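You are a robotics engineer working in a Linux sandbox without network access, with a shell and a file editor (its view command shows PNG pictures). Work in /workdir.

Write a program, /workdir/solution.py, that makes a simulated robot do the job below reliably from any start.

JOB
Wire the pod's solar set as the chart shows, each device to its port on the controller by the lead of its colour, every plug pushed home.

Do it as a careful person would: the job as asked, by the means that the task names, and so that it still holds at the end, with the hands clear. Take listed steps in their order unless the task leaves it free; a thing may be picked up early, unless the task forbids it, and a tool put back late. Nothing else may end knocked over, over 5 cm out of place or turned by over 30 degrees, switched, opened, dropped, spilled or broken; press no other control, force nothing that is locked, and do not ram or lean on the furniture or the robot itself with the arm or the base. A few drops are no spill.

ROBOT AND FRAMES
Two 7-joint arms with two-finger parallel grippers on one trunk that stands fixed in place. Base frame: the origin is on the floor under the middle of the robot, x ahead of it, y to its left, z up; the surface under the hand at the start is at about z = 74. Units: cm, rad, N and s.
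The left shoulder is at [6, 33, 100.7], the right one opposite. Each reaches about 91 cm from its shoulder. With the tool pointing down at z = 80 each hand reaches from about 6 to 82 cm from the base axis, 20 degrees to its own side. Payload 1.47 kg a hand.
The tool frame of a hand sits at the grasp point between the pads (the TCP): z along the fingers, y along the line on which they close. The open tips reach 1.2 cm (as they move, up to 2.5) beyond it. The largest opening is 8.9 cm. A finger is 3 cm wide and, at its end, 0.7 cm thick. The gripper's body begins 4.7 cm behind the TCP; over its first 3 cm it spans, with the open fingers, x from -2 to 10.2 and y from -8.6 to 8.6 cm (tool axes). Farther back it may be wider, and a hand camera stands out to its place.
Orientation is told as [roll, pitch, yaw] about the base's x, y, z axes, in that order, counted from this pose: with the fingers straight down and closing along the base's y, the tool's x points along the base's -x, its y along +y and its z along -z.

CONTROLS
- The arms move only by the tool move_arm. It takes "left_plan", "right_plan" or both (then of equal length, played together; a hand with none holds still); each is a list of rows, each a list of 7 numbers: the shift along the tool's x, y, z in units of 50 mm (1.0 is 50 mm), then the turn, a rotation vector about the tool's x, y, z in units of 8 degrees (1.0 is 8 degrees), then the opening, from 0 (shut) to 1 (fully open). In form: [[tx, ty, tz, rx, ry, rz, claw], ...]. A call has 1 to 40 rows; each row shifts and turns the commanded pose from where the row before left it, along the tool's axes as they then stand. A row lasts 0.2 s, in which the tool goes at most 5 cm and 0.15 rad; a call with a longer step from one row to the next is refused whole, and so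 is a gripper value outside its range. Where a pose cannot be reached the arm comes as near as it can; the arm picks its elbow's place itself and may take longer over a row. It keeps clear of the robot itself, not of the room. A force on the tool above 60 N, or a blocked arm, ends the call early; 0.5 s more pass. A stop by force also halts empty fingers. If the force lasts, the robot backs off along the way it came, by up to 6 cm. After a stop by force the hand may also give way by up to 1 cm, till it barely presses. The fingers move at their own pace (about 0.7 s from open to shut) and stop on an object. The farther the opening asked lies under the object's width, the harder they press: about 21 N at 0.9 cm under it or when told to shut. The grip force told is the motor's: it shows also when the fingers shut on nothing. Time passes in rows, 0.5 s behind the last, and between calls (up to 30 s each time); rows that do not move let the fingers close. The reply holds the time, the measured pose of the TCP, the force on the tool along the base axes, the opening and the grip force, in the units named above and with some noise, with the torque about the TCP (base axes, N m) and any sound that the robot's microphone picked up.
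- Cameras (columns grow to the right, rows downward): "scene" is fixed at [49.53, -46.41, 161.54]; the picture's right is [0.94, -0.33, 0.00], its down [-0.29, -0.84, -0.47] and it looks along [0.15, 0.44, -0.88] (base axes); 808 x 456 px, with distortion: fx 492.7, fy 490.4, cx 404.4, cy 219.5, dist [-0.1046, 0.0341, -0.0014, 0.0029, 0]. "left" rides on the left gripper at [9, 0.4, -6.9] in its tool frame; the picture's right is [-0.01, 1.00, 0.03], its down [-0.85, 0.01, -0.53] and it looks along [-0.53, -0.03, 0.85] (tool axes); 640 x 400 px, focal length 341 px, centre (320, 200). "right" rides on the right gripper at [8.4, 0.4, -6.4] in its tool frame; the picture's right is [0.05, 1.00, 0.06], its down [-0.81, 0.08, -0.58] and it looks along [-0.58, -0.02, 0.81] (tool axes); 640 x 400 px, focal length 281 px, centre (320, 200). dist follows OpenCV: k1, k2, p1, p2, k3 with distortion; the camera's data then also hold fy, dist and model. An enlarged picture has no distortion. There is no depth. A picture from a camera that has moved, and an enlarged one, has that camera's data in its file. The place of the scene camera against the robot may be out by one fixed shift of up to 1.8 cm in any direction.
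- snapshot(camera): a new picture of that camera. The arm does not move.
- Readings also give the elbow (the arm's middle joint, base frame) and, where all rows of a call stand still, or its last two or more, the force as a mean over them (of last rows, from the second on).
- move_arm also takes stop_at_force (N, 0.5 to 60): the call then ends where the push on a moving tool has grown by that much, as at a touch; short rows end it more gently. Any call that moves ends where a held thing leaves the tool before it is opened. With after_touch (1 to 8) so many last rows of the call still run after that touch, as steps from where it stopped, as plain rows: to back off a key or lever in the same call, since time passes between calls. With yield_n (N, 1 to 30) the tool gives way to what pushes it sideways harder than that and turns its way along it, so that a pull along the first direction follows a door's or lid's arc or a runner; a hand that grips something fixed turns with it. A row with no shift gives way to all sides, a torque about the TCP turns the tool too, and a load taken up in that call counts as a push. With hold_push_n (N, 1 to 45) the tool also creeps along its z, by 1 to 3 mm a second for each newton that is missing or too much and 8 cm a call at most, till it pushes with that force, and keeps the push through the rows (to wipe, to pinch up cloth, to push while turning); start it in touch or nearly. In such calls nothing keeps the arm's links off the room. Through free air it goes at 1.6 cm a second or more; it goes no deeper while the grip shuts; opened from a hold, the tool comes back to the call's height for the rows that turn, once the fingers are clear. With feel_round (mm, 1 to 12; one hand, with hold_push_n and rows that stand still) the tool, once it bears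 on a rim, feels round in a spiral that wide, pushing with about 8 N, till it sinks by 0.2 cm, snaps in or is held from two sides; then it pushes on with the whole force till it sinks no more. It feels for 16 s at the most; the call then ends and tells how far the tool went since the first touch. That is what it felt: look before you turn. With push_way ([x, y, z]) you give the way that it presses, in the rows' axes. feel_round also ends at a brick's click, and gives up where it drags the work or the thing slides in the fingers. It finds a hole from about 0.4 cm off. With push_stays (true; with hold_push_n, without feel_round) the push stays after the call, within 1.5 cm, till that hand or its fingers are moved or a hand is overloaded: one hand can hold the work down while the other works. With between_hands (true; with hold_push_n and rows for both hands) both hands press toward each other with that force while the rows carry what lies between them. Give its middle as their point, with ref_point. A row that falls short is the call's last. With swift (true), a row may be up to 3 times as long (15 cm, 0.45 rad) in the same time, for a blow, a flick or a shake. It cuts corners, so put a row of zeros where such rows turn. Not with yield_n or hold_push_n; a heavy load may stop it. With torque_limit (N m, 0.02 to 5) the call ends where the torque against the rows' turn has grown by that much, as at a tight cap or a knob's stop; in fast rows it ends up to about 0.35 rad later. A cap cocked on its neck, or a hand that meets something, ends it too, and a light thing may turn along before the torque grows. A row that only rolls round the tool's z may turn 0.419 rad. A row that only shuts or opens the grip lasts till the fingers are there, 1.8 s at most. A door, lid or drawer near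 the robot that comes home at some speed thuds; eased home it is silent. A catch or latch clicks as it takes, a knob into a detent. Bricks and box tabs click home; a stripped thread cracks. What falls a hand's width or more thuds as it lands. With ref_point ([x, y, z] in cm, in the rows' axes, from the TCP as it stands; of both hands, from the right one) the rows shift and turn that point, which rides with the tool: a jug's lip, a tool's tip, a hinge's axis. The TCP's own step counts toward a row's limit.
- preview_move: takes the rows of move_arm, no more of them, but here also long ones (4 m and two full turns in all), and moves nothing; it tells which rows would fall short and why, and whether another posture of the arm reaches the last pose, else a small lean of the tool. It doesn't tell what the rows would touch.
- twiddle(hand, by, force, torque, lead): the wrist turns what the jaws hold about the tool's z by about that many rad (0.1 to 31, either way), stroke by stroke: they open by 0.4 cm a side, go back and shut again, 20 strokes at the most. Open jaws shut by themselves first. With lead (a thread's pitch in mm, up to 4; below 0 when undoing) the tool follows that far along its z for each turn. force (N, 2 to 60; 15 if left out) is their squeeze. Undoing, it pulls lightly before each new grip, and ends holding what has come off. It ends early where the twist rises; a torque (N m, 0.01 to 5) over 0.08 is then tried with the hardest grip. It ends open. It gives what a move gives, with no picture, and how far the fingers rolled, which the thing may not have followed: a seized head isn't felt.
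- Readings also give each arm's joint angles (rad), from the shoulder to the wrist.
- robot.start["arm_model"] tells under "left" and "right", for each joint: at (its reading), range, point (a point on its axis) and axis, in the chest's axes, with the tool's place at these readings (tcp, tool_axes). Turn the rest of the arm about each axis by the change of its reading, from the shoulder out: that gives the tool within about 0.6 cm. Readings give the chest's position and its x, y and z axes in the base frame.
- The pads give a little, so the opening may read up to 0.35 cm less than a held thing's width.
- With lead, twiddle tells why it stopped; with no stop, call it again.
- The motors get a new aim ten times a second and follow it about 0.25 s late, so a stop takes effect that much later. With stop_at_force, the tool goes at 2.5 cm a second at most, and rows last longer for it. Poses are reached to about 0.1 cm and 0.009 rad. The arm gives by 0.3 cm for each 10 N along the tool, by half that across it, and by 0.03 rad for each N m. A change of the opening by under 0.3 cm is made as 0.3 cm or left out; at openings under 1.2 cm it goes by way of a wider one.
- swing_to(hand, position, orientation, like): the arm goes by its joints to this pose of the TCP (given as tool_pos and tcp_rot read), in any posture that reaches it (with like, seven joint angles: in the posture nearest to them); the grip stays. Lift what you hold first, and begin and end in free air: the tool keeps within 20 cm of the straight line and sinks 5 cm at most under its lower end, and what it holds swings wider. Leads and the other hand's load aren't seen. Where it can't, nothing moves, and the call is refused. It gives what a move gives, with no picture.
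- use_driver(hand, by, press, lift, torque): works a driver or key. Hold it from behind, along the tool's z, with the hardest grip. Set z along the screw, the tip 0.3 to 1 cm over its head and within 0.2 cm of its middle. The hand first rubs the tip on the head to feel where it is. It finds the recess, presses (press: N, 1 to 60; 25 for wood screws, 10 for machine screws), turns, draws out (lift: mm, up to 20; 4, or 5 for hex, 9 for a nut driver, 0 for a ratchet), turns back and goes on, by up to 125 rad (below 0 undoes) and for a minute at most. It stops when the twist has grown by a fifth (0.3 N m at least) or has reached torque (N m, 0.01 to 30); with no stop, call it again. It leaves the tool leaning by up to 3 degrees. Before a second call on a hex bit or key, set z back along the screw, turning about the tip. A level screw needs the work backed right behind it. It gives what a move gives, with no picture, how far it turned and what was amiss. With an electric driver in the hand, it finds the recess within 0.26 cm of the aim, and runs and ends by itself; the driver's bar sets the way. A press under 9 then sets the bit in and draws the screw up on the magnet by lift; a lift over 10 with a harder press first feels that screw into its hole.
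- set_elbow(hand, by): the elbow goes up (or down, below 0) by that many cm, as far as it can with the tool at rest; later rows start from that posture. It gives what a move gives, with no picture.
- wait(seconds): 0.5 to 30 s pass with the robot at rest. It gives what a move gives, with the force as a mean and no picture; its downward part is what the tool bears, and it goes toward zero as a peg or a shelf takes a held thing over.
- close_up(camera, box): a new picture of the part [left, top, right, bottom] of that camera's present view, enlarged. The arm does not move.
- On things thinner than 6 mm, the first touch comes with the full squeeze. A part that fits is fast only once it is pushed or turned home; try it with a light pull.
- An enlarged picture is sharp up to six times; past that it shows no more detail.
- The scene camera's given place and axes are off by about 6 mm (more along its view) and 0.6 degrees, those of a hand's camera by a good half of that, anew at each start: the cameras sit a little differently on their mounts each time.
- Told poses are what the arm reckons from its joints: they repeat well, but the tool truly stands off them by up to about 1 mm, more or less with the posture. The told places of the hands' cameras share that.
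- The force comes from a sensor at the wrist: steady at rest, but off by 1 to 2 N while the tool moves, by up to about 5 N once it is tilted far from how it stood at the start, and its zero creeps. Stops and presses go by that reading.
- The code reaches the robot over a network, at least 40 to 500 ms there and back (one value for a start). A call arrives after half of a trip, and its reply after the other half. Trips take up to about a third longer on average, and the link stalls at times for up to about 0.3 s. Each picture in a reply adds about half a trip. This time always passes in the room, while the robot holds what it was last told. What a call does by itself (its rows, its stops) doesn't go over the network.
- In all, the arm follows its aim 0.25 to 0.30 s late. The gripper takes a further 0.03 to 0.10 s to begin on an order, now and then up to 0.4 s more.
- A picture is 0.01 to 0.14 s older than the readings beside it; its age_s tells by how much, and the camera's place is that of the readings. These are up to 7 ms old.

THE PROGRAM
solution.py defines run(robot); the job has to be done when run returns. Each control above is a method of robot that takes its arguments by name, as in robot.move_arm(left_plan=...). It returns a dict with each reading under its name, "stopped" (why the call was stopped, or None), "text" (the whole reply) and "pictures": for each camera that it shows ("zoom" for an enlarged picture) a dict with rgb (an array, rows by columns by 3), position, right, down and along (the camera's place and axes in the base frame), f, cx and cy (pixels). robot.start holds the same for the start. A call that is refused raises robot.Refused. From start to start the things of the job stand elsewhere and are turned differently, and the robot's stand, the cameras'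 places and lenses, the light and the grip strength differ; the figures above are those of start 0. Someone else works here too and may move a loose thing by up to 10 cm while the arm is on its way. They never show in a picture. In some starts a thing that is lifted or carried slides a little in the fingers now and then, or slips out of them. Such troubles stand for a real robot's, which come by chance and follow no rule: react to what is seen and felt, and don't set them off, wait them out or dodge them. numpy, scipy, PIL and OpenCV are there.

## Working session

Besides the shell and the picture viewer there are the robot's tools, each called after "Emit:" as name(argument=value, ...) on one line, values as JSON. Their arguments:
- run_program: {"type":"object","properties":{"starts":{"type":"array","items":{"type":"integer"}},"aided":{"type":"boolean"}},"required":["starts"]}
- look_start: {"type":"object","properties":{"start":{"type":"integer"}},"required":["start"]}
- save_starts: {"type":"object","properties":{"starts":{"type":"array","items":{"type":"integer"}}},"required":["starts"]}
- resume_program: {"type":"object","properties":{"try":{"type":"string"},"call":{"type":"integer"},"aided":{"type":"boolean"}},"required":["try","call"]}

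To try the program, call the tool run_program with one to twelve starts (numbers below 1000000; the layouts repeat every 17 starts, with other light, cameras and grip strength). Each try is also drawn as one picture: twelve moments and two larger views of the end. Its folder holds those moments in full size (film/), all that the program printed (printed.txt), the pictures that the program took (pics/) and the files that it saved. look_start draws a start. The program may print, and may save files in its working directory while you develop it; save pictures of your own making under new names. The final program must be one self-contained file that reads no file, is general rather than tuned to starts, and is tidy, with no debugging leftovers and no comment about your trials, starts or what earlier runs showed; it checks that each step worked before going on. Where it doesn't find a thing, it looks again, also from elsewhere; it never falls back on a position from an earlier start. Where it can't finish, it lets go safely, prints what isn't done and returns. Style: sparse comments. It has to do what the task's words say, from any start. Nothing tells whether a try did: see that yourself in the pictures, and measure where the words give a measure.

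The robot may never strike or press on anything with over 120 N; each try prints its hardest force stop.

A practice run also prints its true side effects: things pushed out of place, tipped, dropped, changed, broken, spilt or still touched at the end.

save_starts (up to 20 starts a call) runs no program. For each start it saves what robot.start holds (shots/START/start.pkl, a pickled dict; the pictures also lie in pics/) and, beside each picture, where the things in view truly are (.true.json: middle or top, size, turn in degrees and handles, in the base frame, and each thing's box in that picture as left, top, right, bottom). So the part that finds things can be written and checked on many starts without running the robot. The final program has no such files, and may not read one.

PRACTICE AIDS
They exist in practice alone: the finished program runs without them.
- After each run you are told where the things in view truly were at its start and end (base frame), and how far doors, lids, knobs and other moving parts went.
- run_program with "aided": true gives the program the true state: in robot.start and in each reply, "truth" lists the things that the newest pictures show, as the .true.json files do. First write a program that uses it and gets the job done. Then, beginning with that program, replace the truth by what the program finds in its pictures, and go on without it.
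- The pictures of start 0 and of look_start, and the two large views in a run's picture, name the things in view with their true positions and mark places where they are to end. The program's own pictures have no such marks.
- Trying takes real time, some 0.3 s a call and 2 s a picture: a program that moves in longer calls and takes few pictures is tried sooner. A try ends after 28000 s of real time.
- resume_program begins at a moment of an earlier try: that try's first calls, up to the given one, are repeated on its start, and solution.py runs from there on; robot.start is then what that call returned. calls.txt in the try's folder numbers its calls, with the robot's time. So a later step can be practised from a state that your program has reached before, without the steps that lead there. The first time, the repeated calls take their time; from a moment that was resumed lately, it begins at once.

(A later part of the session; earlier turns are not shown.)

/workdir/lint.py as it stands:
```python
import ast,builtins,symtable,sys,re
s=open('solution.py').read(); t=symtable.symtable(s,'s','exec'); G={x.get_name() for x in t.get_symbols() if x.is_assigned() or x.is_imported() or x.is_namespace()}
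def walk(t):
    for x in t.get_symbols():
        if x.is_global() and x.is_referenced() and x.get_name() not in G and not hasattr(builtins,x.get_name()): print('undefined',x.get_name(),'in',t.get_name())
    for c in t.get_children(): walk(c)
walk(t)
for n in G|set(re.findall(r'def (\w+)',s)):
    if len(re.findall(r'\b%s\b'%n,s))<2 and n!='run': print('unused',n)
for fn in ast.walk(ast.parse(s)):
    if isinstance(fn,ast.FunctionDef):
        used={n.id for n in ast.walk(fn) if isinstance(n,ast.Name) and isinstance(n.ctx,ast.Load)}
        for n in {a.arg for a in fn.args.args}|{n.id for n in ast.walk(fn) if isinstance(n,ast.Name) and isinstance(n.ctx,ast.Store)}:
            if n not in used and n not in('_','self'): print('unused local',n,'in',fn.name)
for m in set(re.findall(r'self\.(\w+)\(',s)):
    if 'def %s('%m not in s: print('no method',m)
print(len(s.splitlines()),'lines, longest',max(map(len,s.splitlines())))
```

Emit:
run_program(starts=[175,180,181,182,183,4217,38804,120551,333340,507913,764002,991237])

```text
start 175: the program ran to its end; ended at 858 s after 491 calls; force stops 0; side effects: none; picture: runs/023_start175/film.png
truly, at the start (base frame, cm): yellow lead middle [48.5, 2.3, 74.1]; yellow plug middle [40.2, 23.9, 74.4], turned -157.0 degrees; yellow plug middle [46.2, -19.4, 74.4], turned -39.0 degrees; red lead middle [57.7, 18.6, 74.0]; red plug middle [52.1, 41.0, 74.4], turned 11.0 degrees; red plug middle [60.4, -5.1, 74.4], turned -172.0 degrees; purple lead middle [45.9, 23.9, 74.1]; purple plug middle [49.6, 47.4, 74.4], turned 1.0 degrees; purple plug middle [41.5, 0.5, 74.4], turned 178.0 degrees; blue lead middle [54.5, -5.6, 74.1]; blue plug middle [56.0, 18.0, 74.4], turned -8.0 degrees; blue plug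 middle [48.1, -27.5, 74.4], turned 141.0 degrees; green lead middle [56.7, 3.6, 74.0]; green plug middle [52.1, 24.9, 74.4], turned 11.0 degrees; green plug middle [59.0, -19.4, 74.4], turned -157.0 degrees
truly, at the end (base frame, cm): yellow lead middle [70.5, 27.2, 84.3]; yellow plug middle [65.7, 43.4, 78.9], turned 4.0 degrees; yellow plug middle [65.0, 11.6, 78.9], turned -166.0 degrees; red lead middle [68.6, 20.4, 81.6]; red plug middle [65.4, 27.9, 78.9], turned 33.0 degrees; red plug middle [65.1, 15.8, 78.9], turned -142.0 degrees; purple lead middle [72.8, -5.4, 81.4]; purple plug middle [64.8, -0.9, 78.9], turned -95.0 degrees; purple plug middle [64.8, -10.1, 78.9], turned -179.0 degrees; blue lead middle [70.7, -8.1, 83.5]; blue plug middle [65.0, 7.4, 78.9], turned -61.0 degrees; blue plug middle [64.6, -19.8, 78.9], turned 154.0 degrees; green lead middle [68.1, -12.1, 84.6]; green plug middle [64.9, 3.2, 78.9], turned 13.0 degrees; green plug middle [64.4, -29.5, 78.9], turned 144.0 degrees; tea caddy middle [37.2, -47.7, 80.7], turned -164.0 degrees
All five leads are wired.

start 180: the program ran to its end; ended at 916 s after 507 calls; force stops 0; side effects: none; picture: runs/023_start180/film.png
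truly, at the start (base frame, cm): yellow lead middle [44.8, -8.6, 73.5]; yellow plug middle [41.9, 14.6, 73.9], turned -4.0 degrees; yellow plug middle [48.9, -31.7, 73.9], turned -4.0 degrees; red lead middle [59.8, 15.9, 73.6]; red plug middle [61.4, 39.7, 73.9], turned 176.0 degrees; red plug middle [62.7, -7.6, 74.3], turned 24.0 degrees; purple lead middle [54.1, 10.2, 73.5]; purple plug middle [57.2, 33.6, 73.9], turned 132.0 degrees; purple plug middle [59.2, -12.4, 73.9], turned -154.0 degrees; blue lead middle [60.7, -6.6, 73.6]; blue plug middle [62.0, 17.4, 73.9], turned -6.0 degrees; blue plug middle [59.6, -30.6, 73.9], turned 174.0 degrees; green lead middle [62.0, 7.3, 73.5]; green plug middle [62.9, 31.2, 73.9], turned 171.0 degrees; green plug middle [63.5, -16.6, 73.9], turned 3.0 degrees
truly, at the end (base frame, cm): yellow lead middle [71.4, 22.5, 82.5]; yellow plug middle [67.3, 37.8, 78.5], turned 30.0 degrees; yellow plug middle [67.4, 6.1, 78.5], turned -135.0 degrees; red lead middle [69.4, 12.7, 82.3]; red plug middle [67.4, 22.3, 78.5], turned -102.0 degrees; red plug middle [67.4, 10.4, 78.5], turned -41.0 degrees; purple lead middle [74.8, -12.1, 81.0]; purple plug middle [67.5, -6.8, 78.5], turned -95.0 degrees; purple plug middle [67.5, -15.7, 78.6], turned 174.0 degrees; blue lead middle [73.8, -11.7, 82.6]; blue plug middle [67.4, 1.8, 78.5], turned -9.0 degrees; blue plug middle [67.6, -25.4, 78.5], turned 153.0 degrees; green lead middle [68.7, -19.4, 80.4]; green plug middle [67.4, -2.5, 78.5], turned -58.0 degrees; green plug middle [67.7, -35.2, 78.5], turned 161.0 degrees
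All five leads are wired.

start 181: the program ran to its end; ended at 842 s after 506 calls; force stops 0; side effects: none; picture: runs/023_start181/film.png
truly, at the start (base frame, cm): yellow lead middle [53.1, -13.9, 74.2]; yellow plug middle [48.0, 7.1, 74.3], turned -14.0 degrees; yellow plug middle [60.0, -34.8, 74.3], turned 175.0 degrees; red lead middle [61.0, 5.1, 74.0]; red plug middle [57.1, 28.7, 74.3], turned 24.0 degrees; red plug middle [64.9, -18.5, 74.3], turned 22.0 degrees; purple lead middle [53.2, -4.0, 74.0]; purple plug middle [49.1, 18.0, 74.3], turned -134.0 degrees; purple plug middle [48.9, -27.2, 74.3], turned -18.0 degrees; blue lead middle [63.6, -19.6, 74.0]; blue plug middle [60.3, 3.6, 74.3], turned 5.0 degrees; blue plug middle [61.9, -41.6, 74.3], turned -36.0 degrees; green lead middle [55.0, -10.8, 74.1]; green plug middle [57.9, 12.8, 74.3], turned 175.0 degrees; green plug middle [55.7, -33.6, 74.3], turned 15.0 degrees; firewood log middle [49.3, -57.8, 85.7], turned 170.0 degrees
truly, at the end (base frame, cm): yellow lead middle [74.0, 14.7, 83.7]; yellow plug middle [69.4, 30.5, 78.8], turned 60.0 degrees; yellow plug middle [71.1, -1.4, 78.8], turned 167.0 degrees; red lead middle [71.9, 8.0, 79.3]; red plug middle [70.3, 15.0, 78.8], turned 9.0 degrees; red plug middle [70.9, 2.7, 78.8], turned -110.0 degrees; purple lead middle [79.8, -18.2, 79.8]; purple plug middle [71.8, -13.7, 78.8], turned -18.0 degrees; purple plug middle [72.6, -23.0, 78.8], turned 168.0 degrees; blue lead middle [78.5, -18.5, 82.8]; blue plug middle [71.3, -5.5, 78.8], turned -11.0 degrees; blue plug middle [73.0, -32.6, 78.8], turned 161.0 degrees; green lead middle [72.8, -26.2, 82.9]; green plug middle [71.6, -9.6, 78.8], turned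 -64.0 degrees; green plug middle [73.7, -42.4, 78.8], turned 159.0 degrees; firewood log middle [49.3, -57.8, 85.7], turned 170.0 degrees
All five leads are wired.

start 182: the program ran to its end; ended at 1009 s after 533 calls; force stops 0; side effects: none; picture: runs/023_start182/film.png
truly, at the start (base frame, cm): yellow lead middle [53.1, -18.7, 73.4]; yellow plug middle [54.5, 4.9, 73.7], turned 176.0 degrees; yellow plug middle [56.1, -41.2, 73.7], turned -148.0 degrees; red lead middle [59.7, 1.9, 73.4]; red plug middle [63.2, 25.0, 73.7], turned 178.0 degrees; red plug middle [62.6, -20.4, 73.7], turned -151.0 degrees; purple lead middle [46.4, 4.5, 73.4]; purple plug middle [43.5, 28.0, 73.7], turned -159.0 degrees; purple plug middle [49.8, -19.1, 73.7], turned 7.0 degrees; blue lead middle [56.6, -9.2, 73.4]; blue plug middle [55.2, 14.6, 73.7], turned -173.0 degrees; blue plug middle [58.2, -33.0, 73.7], turned 162.0 degrees; green lead middle [52.3, 1.2, 73.4]; green plug middle [59.4, 24.1, 73.7], turned 78.0 degrees; green plug middle [45.3, -21.6, 73.7], turned -13.0 degrees; tea caddy middle [41.0, 49.2, 80.1], turned 13.0 degrees
truly, at the end (base frame, cm): yellow lead middle [73.7, 15.0, 81.1]; yellow plug middle [70.9, 30.9, 78.2], turned 28.0 degrees; yellow plug middle [68.6, -1.0, 78.1], turned -157.0 degrees; red lead middle [71.0, 8.6, 79.6]; red plug middle [69.9, 15.4, 78.1], turned 9.0 degrees; red plug middle [68.9, 3.0, 78.2], turned -102.0 degrees; purple lead middle [74.9, -19.0, 80.4]; purple plug middle [67.9, -13.1, 78.2], turned -87.0 degrees; purple plug middle [67.4, -22.5, 78.2], turned 166.0 degrees; blue lead middle [73.9, -18.8, 82.0]; blue plug middle [68.4, -5.0, 78.1], turned -12.0 degrees;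 blue plug middle [66.7, -32.2, 78.1], turned 157.0 degrees; green lead middle [68.3, -26.2, 79.9]; green plug middle [68.1, -9.1, 78.1], turned -66.0 degrees; green plug middle [66.2, -42.0, 78.2], turned 147.0 degrees; tea caddy middle [41.0, 49.2, 80.1], turned 13.0 degrees
All five leads are wired.

start 183: the program ran to its end; ended at 826 s after 511 calls; force stops 0; side effects: none; picture: runs/023_start183/film.png
truly, at the start (base frame, cm): yellow lead middle [60.0, -14.7, 74.7]; yellow plug middle [68.5, 7.3, 75.0], turned -21.0 degrees; yellow plug middle [59.9, -36.4, 75.0], turned -146.0 degrees; red lead middle [66.4, -6.5, 74.6]; red plug middle [67.2, 17.4, 75.0], turned 7.0 degrees; red plug middle [65.7, -30.5, 75.0], turned 10.0 degrees; purple lead middle [59.9, 1.5, 74.7]; purple plug middle [63.0, 24.5, 75.0], turned 173.0 degrees; purple plug middle [47.8, -16.8, 75.0], turned -62.0 degrees; blue lead middle [66.7, -28.0, 74.6]; blue plug middle [68.1, -4.1, 75.0], turned 159.0 degrees; blue plug middle [65.2, -51.9, 75.0], turned 44.0 degrees; green lead middle [56.6, -5.6, 74.6]; green plug middle [55.3, 18.1, 75.0], turned 22.0 degrees; green plug middle [52.8, -28.8, 75.0], turned -18.0 degrees
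truly, at the end (base frame, cm): yellow lead middle [78.1, 11.0, 84.6]; yellow plug middle [72.4, -5.3, 79.4], turned 22.0 degrees; yellow plug middle [74.0, 26.6, 79.4], turned 179.0 degrees; red lead middle [74.2, 3.7, 80.0]; red plug middle [73.3, 11.1, 79.4], turned 2.0 degrees; red plug middle [72.5, -1.2, 79.4], turned -118.0 degrees; purple lead middle [73.7, -18.8, 83.3]; purple plug middle [71.7, -17.5, 79.4], turned -51.0 degrees; purple plug middle [71.5, -26.8, 79.4], turned 165.0 degrees; blue lead middle [77.8, -23.2, 83.1]; blue plug middle [72.1, -9.3, 79.4], turned -42.0 degrees; blue plug middle [70.9, -36.5, 79.4], turned 150.0 degrees; green lead middle [73.0, -30.3, 81.5]; green plug middle [72.0, -13.4, 79.4], turned -87.0 degrees; green plug middle [70.6, -46.3, 79.4], turned 148.0 degrees; tea caddy middle [53.5, 46.0, 81.3], turned -173.0 degrees
truly, parts that move: electrical kit case lid turns from 0 (shut) to 105 (open) degrees: -0 at the start, -0 to -0 on the way, -0 at the end
All five leads are wired.

start 4217: the program ran to its end; ended at 825 s after 487 calls; force stops 0; side effects: none; picture: runs/023_start4217/film.png
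truly, at the start (base frame, cm): yellow lead middle [49.7, -8.4, 73.4]; yellow plug middle [48.7, 14.6, 73.7], turned 167.0 degrees; yellow plug middle [46.4, -31.2, 73.7], turned -15.0 degrees; red lead middle [59.9, 18.1, 73.4]; red plug middle [54.0, 41.0, 73.7], turned 13.0 degrees; red plug middle [62.4, -5.5, 73.7], turned -170.0 degrees; purple lead middle [45.4, 1.1, 73.3]; purple plug middle [44.2, 24.8, 73.7], turned 95.0 degrees; purple plug middle [43.7, -22.3, 73.7], turned -7.0 degrees; blue lead middle [58.4, -6.3, 73.4]; blue plug middle [57.3, 15.1, 73.7], turned -45.0 degrees; blue plug middle [60.0, -27.5, 73.7], turned -49.0 degrees; green lead middle [51.1, 13.1, 73.3]; green plug middle [49.1, 35.0, 73.7], turned -39.0 degrees; green plug middle [55.4, -9.9, 73.7], turned -177.0 degrees
truly, at the end (base frame, cm): yellow lead middle [70.6, 23.9, 79.8]; yellow plug middle [66.3, 39.3, 78.2], turned 22.0 degrees; yellow plug middle [66.8, 7.5, 78.2], turned -87.0 degrees; red lead middle [69.1, 15.0, 83.8]; red plug middle [66.5, 23.8, 78.2], turned 16.0 degrees; red plug middle [66.6, 11.6, 78.2], turned 171.0 degrees; purple lead middle [74.9, -9.6, 81.2]; purple plug middle [67.0, -4.9, 78.2], turned -48.0 degrees; purple plug middle [67.4, -14.2, 78.2], turned 176.0 degrees; blue lead middle [73.6, -9.9, 82.4]; blue plug middle [66.9, 3.3, 78.2], turned -4.0 degrees; blue plug middle [67.5, -23.9, 78.2], turned 161.0 degrees; green lead middle [68.8, -16.6, 81.1]; green plug middle [66.9, -0.8, 78.2], turned 29.0 degrees; green plug middle [67.8, -33.7, 78.2], turned 158.0 degrees; fudge box middle [34.3, -50.4, 80.5], turned 170.0 degrees
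truly, parts that move: electrical kit case lid turns from 0 (shut) to 105 (open) degrees: -0 at the start, -0 to -0 on the way, -0 at the end
All five leads are wired.

start 38804: the program ran to its end; ended at 912 s after 522 calls; force stops 0; side effects: none; picture: runs/023_start38804/film.png
truly, at the start (base frame, cm): yellow lead middle [44.8, -8.4, 73.5]; yellow plug middle [42.0, 14.6, 73.9], turned 171.0 degrees; yellow plug middle [48.7, -31.2, 73.9], turned -11.0 degrees; red lead middle [60.6, 15.9, 73.7]; red plug middle [61.2, 39.8, 73.9], turned -180.0 degrees; red plug middle [63.5, -7.7, 74.2], turned 8.0 degrees; purple lead middle [53.9, 10.0, 73.5]; purple plug middle [57.2, 33.4, 73.9], turned 166.0 degrees; purple plug middle [59.4, -12.2, 73.9], turned 35.0 degrees; blue lead middle [60.9, -6.9, 73.6]; blue plug middle [63.0, 17.0, 73.9], turned -10.0 degrees; blue plug middle [59.5, -30.9, 73.9], turned 174.0 degrees; green lead middle [62.2, 7.3, 73.5]; green plug middle [62.8, 31.1, 73.9], turned 171.0 degrees; green plug middle [63.3, -16.7, 73.9], turned -1.0 degrees; firewood log middle [44.0, -50.9, 85.2], turned 48.0 degrees
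truly, at the end (base frame, cm): yellow lead middle [71.7, 22.2, 83.4]; yellow plug middle [67.3, 37.8, 78.5], turned 21.0 degrees; yellow plug middle [67.4, 6.1, 78.5], turned -133.0 degrees; red lead middle [69.7, 13.1, 82.1]; red plug middle [67.4, 22.3, 78.6], turned 24.0 degrees; red plug middle [67.3, 10.3, 78.6], turned -160.0 degrees; purple lead middle [75.7, -10.8, 82.2]; purple plug middle [67.5, -6.8, 78.5], turned -27.0 degrees; purple plug middle [67.6, -15.7, 78.6], turned 174.0 degrees; blue lead middle [73.9, -11.6, 83.0]; blue plug middle [67.4, 1.8, 78.5], turned -9.0 degrees; blue plug middle [67.6, -25.4, 78.6], turned 153.0 degrees; green lead middle [68.9, -18.3, 81.6]; green plug middle [67.5, -2.5, 78.5], turned 11.0 degrees; green plug middle [67.7, -35.2, 78.5], turned 165.0 degrees; firewood log middle [44.0, -50.9, 85.2], turned 48.0 degrees
truly, parts that move: electrical kit case lid turns from 0 (shut) to 105 (open) degrees: -0 at the start, -0 to -0 on the way, -0 at the end
All five leads are wired.

start 120551: the program ran to its end; ended at 871 s after 504 calls; force stops 0; side effects: none; picture: runs/023_start120551/film.png
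truly, at the start (base frame, cm): yellow lead middle [52.3, -0.5, 74.4]; yellow plug middle [52.5, 23.2, 74.7], turned 172.0 degrees; yellow plug middle [47.1, -23.0, 74.7], turned -35.0 degrees; red lead middle [67.0, 14.0, 74.3]; red plug middle [64.3, 36.8, 74.7], turned -146.0 degrees; red plug middle [66.9, -9.9, 74.7], turned 1.0 degrees; purple lead middle [55.8, 14.3, 74.4]; purple plug middle [61.0, 36.1, 74.7], turned -40.0 degrees; purple plug middle [46.2, -7.1, 74.7], turned 160.0 degrees; blue lead middle [62.9, -1.4, 74.4]; blue plug middle [56.7, 21.2, 74.7], turned 28.0 degrees; blue plug middle [58.4, -22.5, 74.7], turned -62.0 degrees; green lead middle [60.0, 4.7, 74.3]; green plug middle [64.8, 27.8, 74.7], turned 175.0 degrees; green plug middle [59.4, -18.9, 74.7], turned 5.0 degrees
truly, at the end (base frame, cm): yellow lead middle [78.5, 20.3, 84.2]; yellow plug middle [75.3, 36.6, 79.3], turned 15.0 degrees; yellow plug middle [72.5, 5.0, 79.3], turned -143.0 degrees; red lead middle [76.9, 13.5, 82.2]; red plug middle [74.0, 21.1, 79.3], turned 11.0 degrees; red plug middle [72.8, 9.2, 79.3], turned -110.0 degrees; purple lead middle [70.5, -13.5, 80.4]; purple plug middle [71.4, -7.9, 79.3], turned -147.0 degrees; purple plug middle [70.7, -16.7, 79.3], turned 157.0 degrees; blue lead middle [73.5, -13.5, 80.8]; blue plug middle [72.1, 0.7, 79.3], turned -122.0 degrees; blue plug middle [69.7, -26.4, 79.3], turned 174.0 degrees; green lead middle [75.3, -20.6, 83.9]; green plug middle [71.7, -3.6, 79.3], turned -14.0 degrees; green plug middle [68.9, -36.2, 79.3], turned 153.0 degrees; tea caddy middle [56.7, 57.7, 81.0], turned -127.0 degrees
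All five leads are wired.

start 333340: the program ran to its end; ended at 930 s after 506 calls; force stops 0; side effects: none; picture: runs/023_start333340/film.png
truly, at the start (base frame, cm): yellow lead middle [52.5, -0.5, 74.4]; yellow plug middle [52.4, 23.3, 74.7], turned 177.0 degrees; yellow plug middle [47.0, -23.0, 74.7], turned -33.0 degrees; red lead middle [66.2, 14.3, 74.3]; red plug middle [64.5, 38.2, 74.7], turned 18.0 degrees; red plug middle [66.7, -9.7, 74.7], turned 176.0 degrees; purple lead middle [55.8, 14.3, 74.4]; purple plug middle [61.1, 36.3, 74.7], turned -38.0 degrees; purple plug middle [46.2, -7.2, 74.7], turned 157.0 degrees; blue lead middle [62.9, -1.4, 74.4]; blue plug middle [55.6, 20.5, 74.7], turned 36.0 degrees; blue plug middle [58.4, -22.7, 74.7], turned -59.0 degrees; green lead middle [59.9, 4.8, 74.3]; green plug middle [64.8, 28.1, 74.7], turned 167.0 degrees; green plug middle [59.3, -18.9, 74.7], turned 8.0 degrees
truly, at the end (base frame, cm): yellow lead middle [78.0, 20.6, 84.0]; yellow plug middle [75.3, 36.6, 79.3], turned 9.0 degrees; yellow plug middle [72.5, 5.0, 79.3], turned -138.0 degrees; red lead middle [75.4, 11.7, 82.5]; red plug middle [74.0, 21.1, 79.3], turned 18.0 degrees; red plug middle [72.8, 9.2, 79.3], turned -164.0 degrees; purple lead middle [71.5, -14.1, 82.3]; purple plug middle [71.3, -7.9, 79.3], turned -147.0 degrees; purple plug middle [70.6, -16.7, 79.3], turned 158.0 degrees; blue lead middle [77.2, -12.9, 83.0]; blue plug middle [72.1, 0.7, 79.3], turned -14.0 degrees; blue plug middle [69.7, -26.4, 79.3], turned 171.0 degrees; green lead middle [72.3, -19.7, 81.4]; green plug middle [71.7, -3.6, 79.3], turned 9.0 degrees; green plug middle [68.9, -36.2, 79.3], turned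 156.0 degrees; tea caddy middle [54.3, 58.6, 81.0], turned -127.0 degrees
All five leads are wired.

start 507913: the program ran to its end; ended at 933 s after 506 calls; force stops 0; side effects: none; picture: runs/023_start507913/film.png
truly, at the start (base frame, cm): yellow lead middle [52.5, -0.5, 74.4]; yellow plug middle [52.4, 23.3, 74.7], turned 177.0 degrees; yellow plug middle [47.0, -23.0, 74.7], turned -33.0 degrees; red lead middle [66.2, 14.3, 74.3]; red plug middle [64.5, 38.2, 74.7], turned 17.0 degrees; red plug middle [66.7, -9.7, 74.7], turned 176.0 degrees; purple lead middle [55.8, 14.3, 74.4]; purple plug middle [61.1, 36.3, 74.7], turned -38.0 degrees; purple plug middle [46.2, -7.2, 74.7], turned 157.0 degrees; blue lead middle [62.9, -1.4, 74.4]; blue plug middle [55.9, 20.8, 74.7], turned 33.0 degrees; blue plug middle [58.4, -22.7, 74.7], turned -59.0 degrees; green lead middle [59.9, 4.8, 74.3]; green plug middle [64.9, 28.1, 74.7], turned 168.0 degrees; green plug middle [59.3, -18.9, 74.7], turned 6.0 degrees
truly, at the end (base frame, cm): yellow lead middle [78.0, 20.7, 83.5]; yellow plug middle [75.3, 36.6, 79.3], turned 9.0 degrees; yellow plug middle [72.4, 5.0, 79.3], turned -109.0 degrees; red lead middle [77.3, 14.7, 81.5]; red plug middle [74.0, 21.1, 79.3], turned 17.0 degrees; red plug middle [72.8, 9.2, 79.3], turned -124.0 degrees; purple lead middle [70.0, -14.5, 81.1]; purple plug middle [71.4, -7.9, 79.3], turned -151.0 degrees; purple plug middle [70.6, -16.7, 79.3], turned 143.0 degrees; blue lead middle [77.0, -12.8, 83.1]; blue plug middle [72.1, 0.7, 79.3], turned 4.0 degrees; blue plug middle [69.7, -26.4, 79.3], turned 171.0 degrees; green lead middle [71.7, -20.5, 80.6]; green plug middle [71.7, -3.6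, 79.3], turned -63.0 degrees; green plug middle [68.9, -36.2, 79.3], turned 157.0 degrees; tea caddy middle [54.3, 58.6, 81.0], turned -127.0 degrees
All five leads are wired.

start 764002: the program ran to its end; ended at 738 s after 473 calls; force stops 0; side effects: none; picture: runs/023_start764002/film.png
truly, at the start (base frame, cm): yellow lead middle [48.5, 2.3, 74.1]; yellow plug middle [40.2, 23.9, 74.4], turned -156.0 degrees; yellow plug middle [46.2, -19.4, 74.4], turned -38.0 degrees; red lead middle [57.7, 18.6, 74.0]; red plug middle [52.5, 41.2, 74.4], turned 9.0 degrees; red plug middle [60.4, -5.1, 74.4], turned -172.0 degrees; purple lead middle [45.9, 24.0, 74.1]; purple plug middle [49.6, 47.5, 74.4], turned -1.0 degrees; purple plug middle [41.5, 0.5, 74.4], turned 177.0 degrees; blue lead middle [54.5, -5.6, 74.1]; blue plug middle [56.0, 18.0, 74.4], turned -8.0 degrees; blue plug middle [48.1, -27.5, 74.4], turned 141.0 degrees; green lead middle [56.8, 3.4, 74.0]; green plug middle [52.2, 24.8, 74.4], turned 11.0 degrees; green plug middle [58.9, -19.7, 74.4], turned -160.0 degrees
truly, at the end (base frame, cm): yellow lead middle [69.3, 27.8, 82.8]; yellow plug middle [65.7, 43.4, 78.9], turned 4.0 degrees; yellow plug middle [65.0, 11.6, 78.9], turned -155.0 degrees; red lead middle [67.8, 19.8, 81.8]; red plug middle [65.4, 27.9, 78.9], turned 32.0 degrees; red plug middle [65.1, 15.7, 78.9], turned -137.0 degrees; purple lead middle [72.1, -5.0, 83.3]; purple plug middle [64.8, -0.9, 78.9], turned 91.0 degrees; purple plug middle [64.8, -10.1, 78.9], turned 3.0 degrees; blue lead middle [70.7, -8.0, 83.4]; blue plug middle [65.0, 7.4, 78.9], turned -50.0 degrees; blue plug middle [64.5, -19.8, 78.9], turned 155.0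 degrees; green lead middle [69.1, -12.4, 83.7]; green plug middle [64.9, 3.2, 78.9], turned 27.0 degrees; green plug middle [64.5, -29.6, 78.9], turned 140.0 degrees; tea caddy middle [37.2, -47.8, 80.7], turned -164.0 degrees
All five leads are wired.

start 991237: the program ran to its end; ended at 905 s after 513 calls; force stops 0; side effects: none; picture: runs/023_start991237/film.png
truly, at the start (base frame, cm): yellow lead middle [49.6, -8.2, 73.4]; yellow plug middle [48.5, 15.1, 73.7], turned 172.0 degrees; yellow plug middle [46.4, -31.3, 73.7], turned -18.0 degrees; red lead middle [59.6, 18.3, 73.3]; red plug middle [54.0, 41.4, 73.7], turned 18.0 degrees; red plug middle [62.5, -5.4, 73.7], turned -180.0 degrees; purple lead middle [45.2, 1.2, 73.3]; purple plug middle [44.0, 25.0, 73.7], turned 8.0 degrees; purple plug middle [43.7, -22.5, 73.7], turned 168.0 degrees; blue lead middle [58.4, -6.3, 73.4]; blue plug middle [56.9, 15.6, 73.7], turned -38.0 degrees; blue plug middle [60.1, -27.8, 73.7], turned -45.0 degrees; green lead middle [51.4, 13.3, 73.3]; green plug middle [49.0, 35.8, 73.7], turned -29.0 degrees; green plug middle [55.4, -9.9, 73.7], turned -178.0 degrees
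truly, at the end (base frame, cm): yellow lead middle [70.5, 24.4, 80.0]; yellow plug middle [66.3, 39.3, 78.2], turned 22.0 degrees; yellow plug middle [66.8, 7.5, 78.2], turned -96.0 degrees; red lead middle [69.5, 17.7, 80.3]; red plug middle [66.5, 23.8, 78.3], turned 20.0 degrees; red plug middle [66.6, 11.6, 78.3], turned -83.0 degrees; purple lead middle [74.1, -11.0, 81.0]; purple plug middle [67.0, -4.9, 78.2], turned -124.0 degrees; purple plug middle [67.4, -14.2, 78.2], turned 169.0 degrees; blue lead middle [73.6, -9.9, 82.5]; blue plug middle [66.8, 3.3, 78.2], turned 6.0 degrees; blue plug middle [67.5, -23.8, 78.2], turned 157.0 degrees; green lead middle [68.6, -17.1, 80.9]; green plug middle [66.9, -0.8, 78.2], turned 8.0 degrees; green plug middle [67.8, -33.7, 78.2], turned 157.0 degrees; fudge box middle [34.5, -50.4, 80.5], turned 170.0 degrees
truly, parts that move: electrical kit case lid turns from 0 (shut) to 105 (open) degrees: -0 at the start, -0 to -0 on the way, -0 at the end
All five leads are wired.
```

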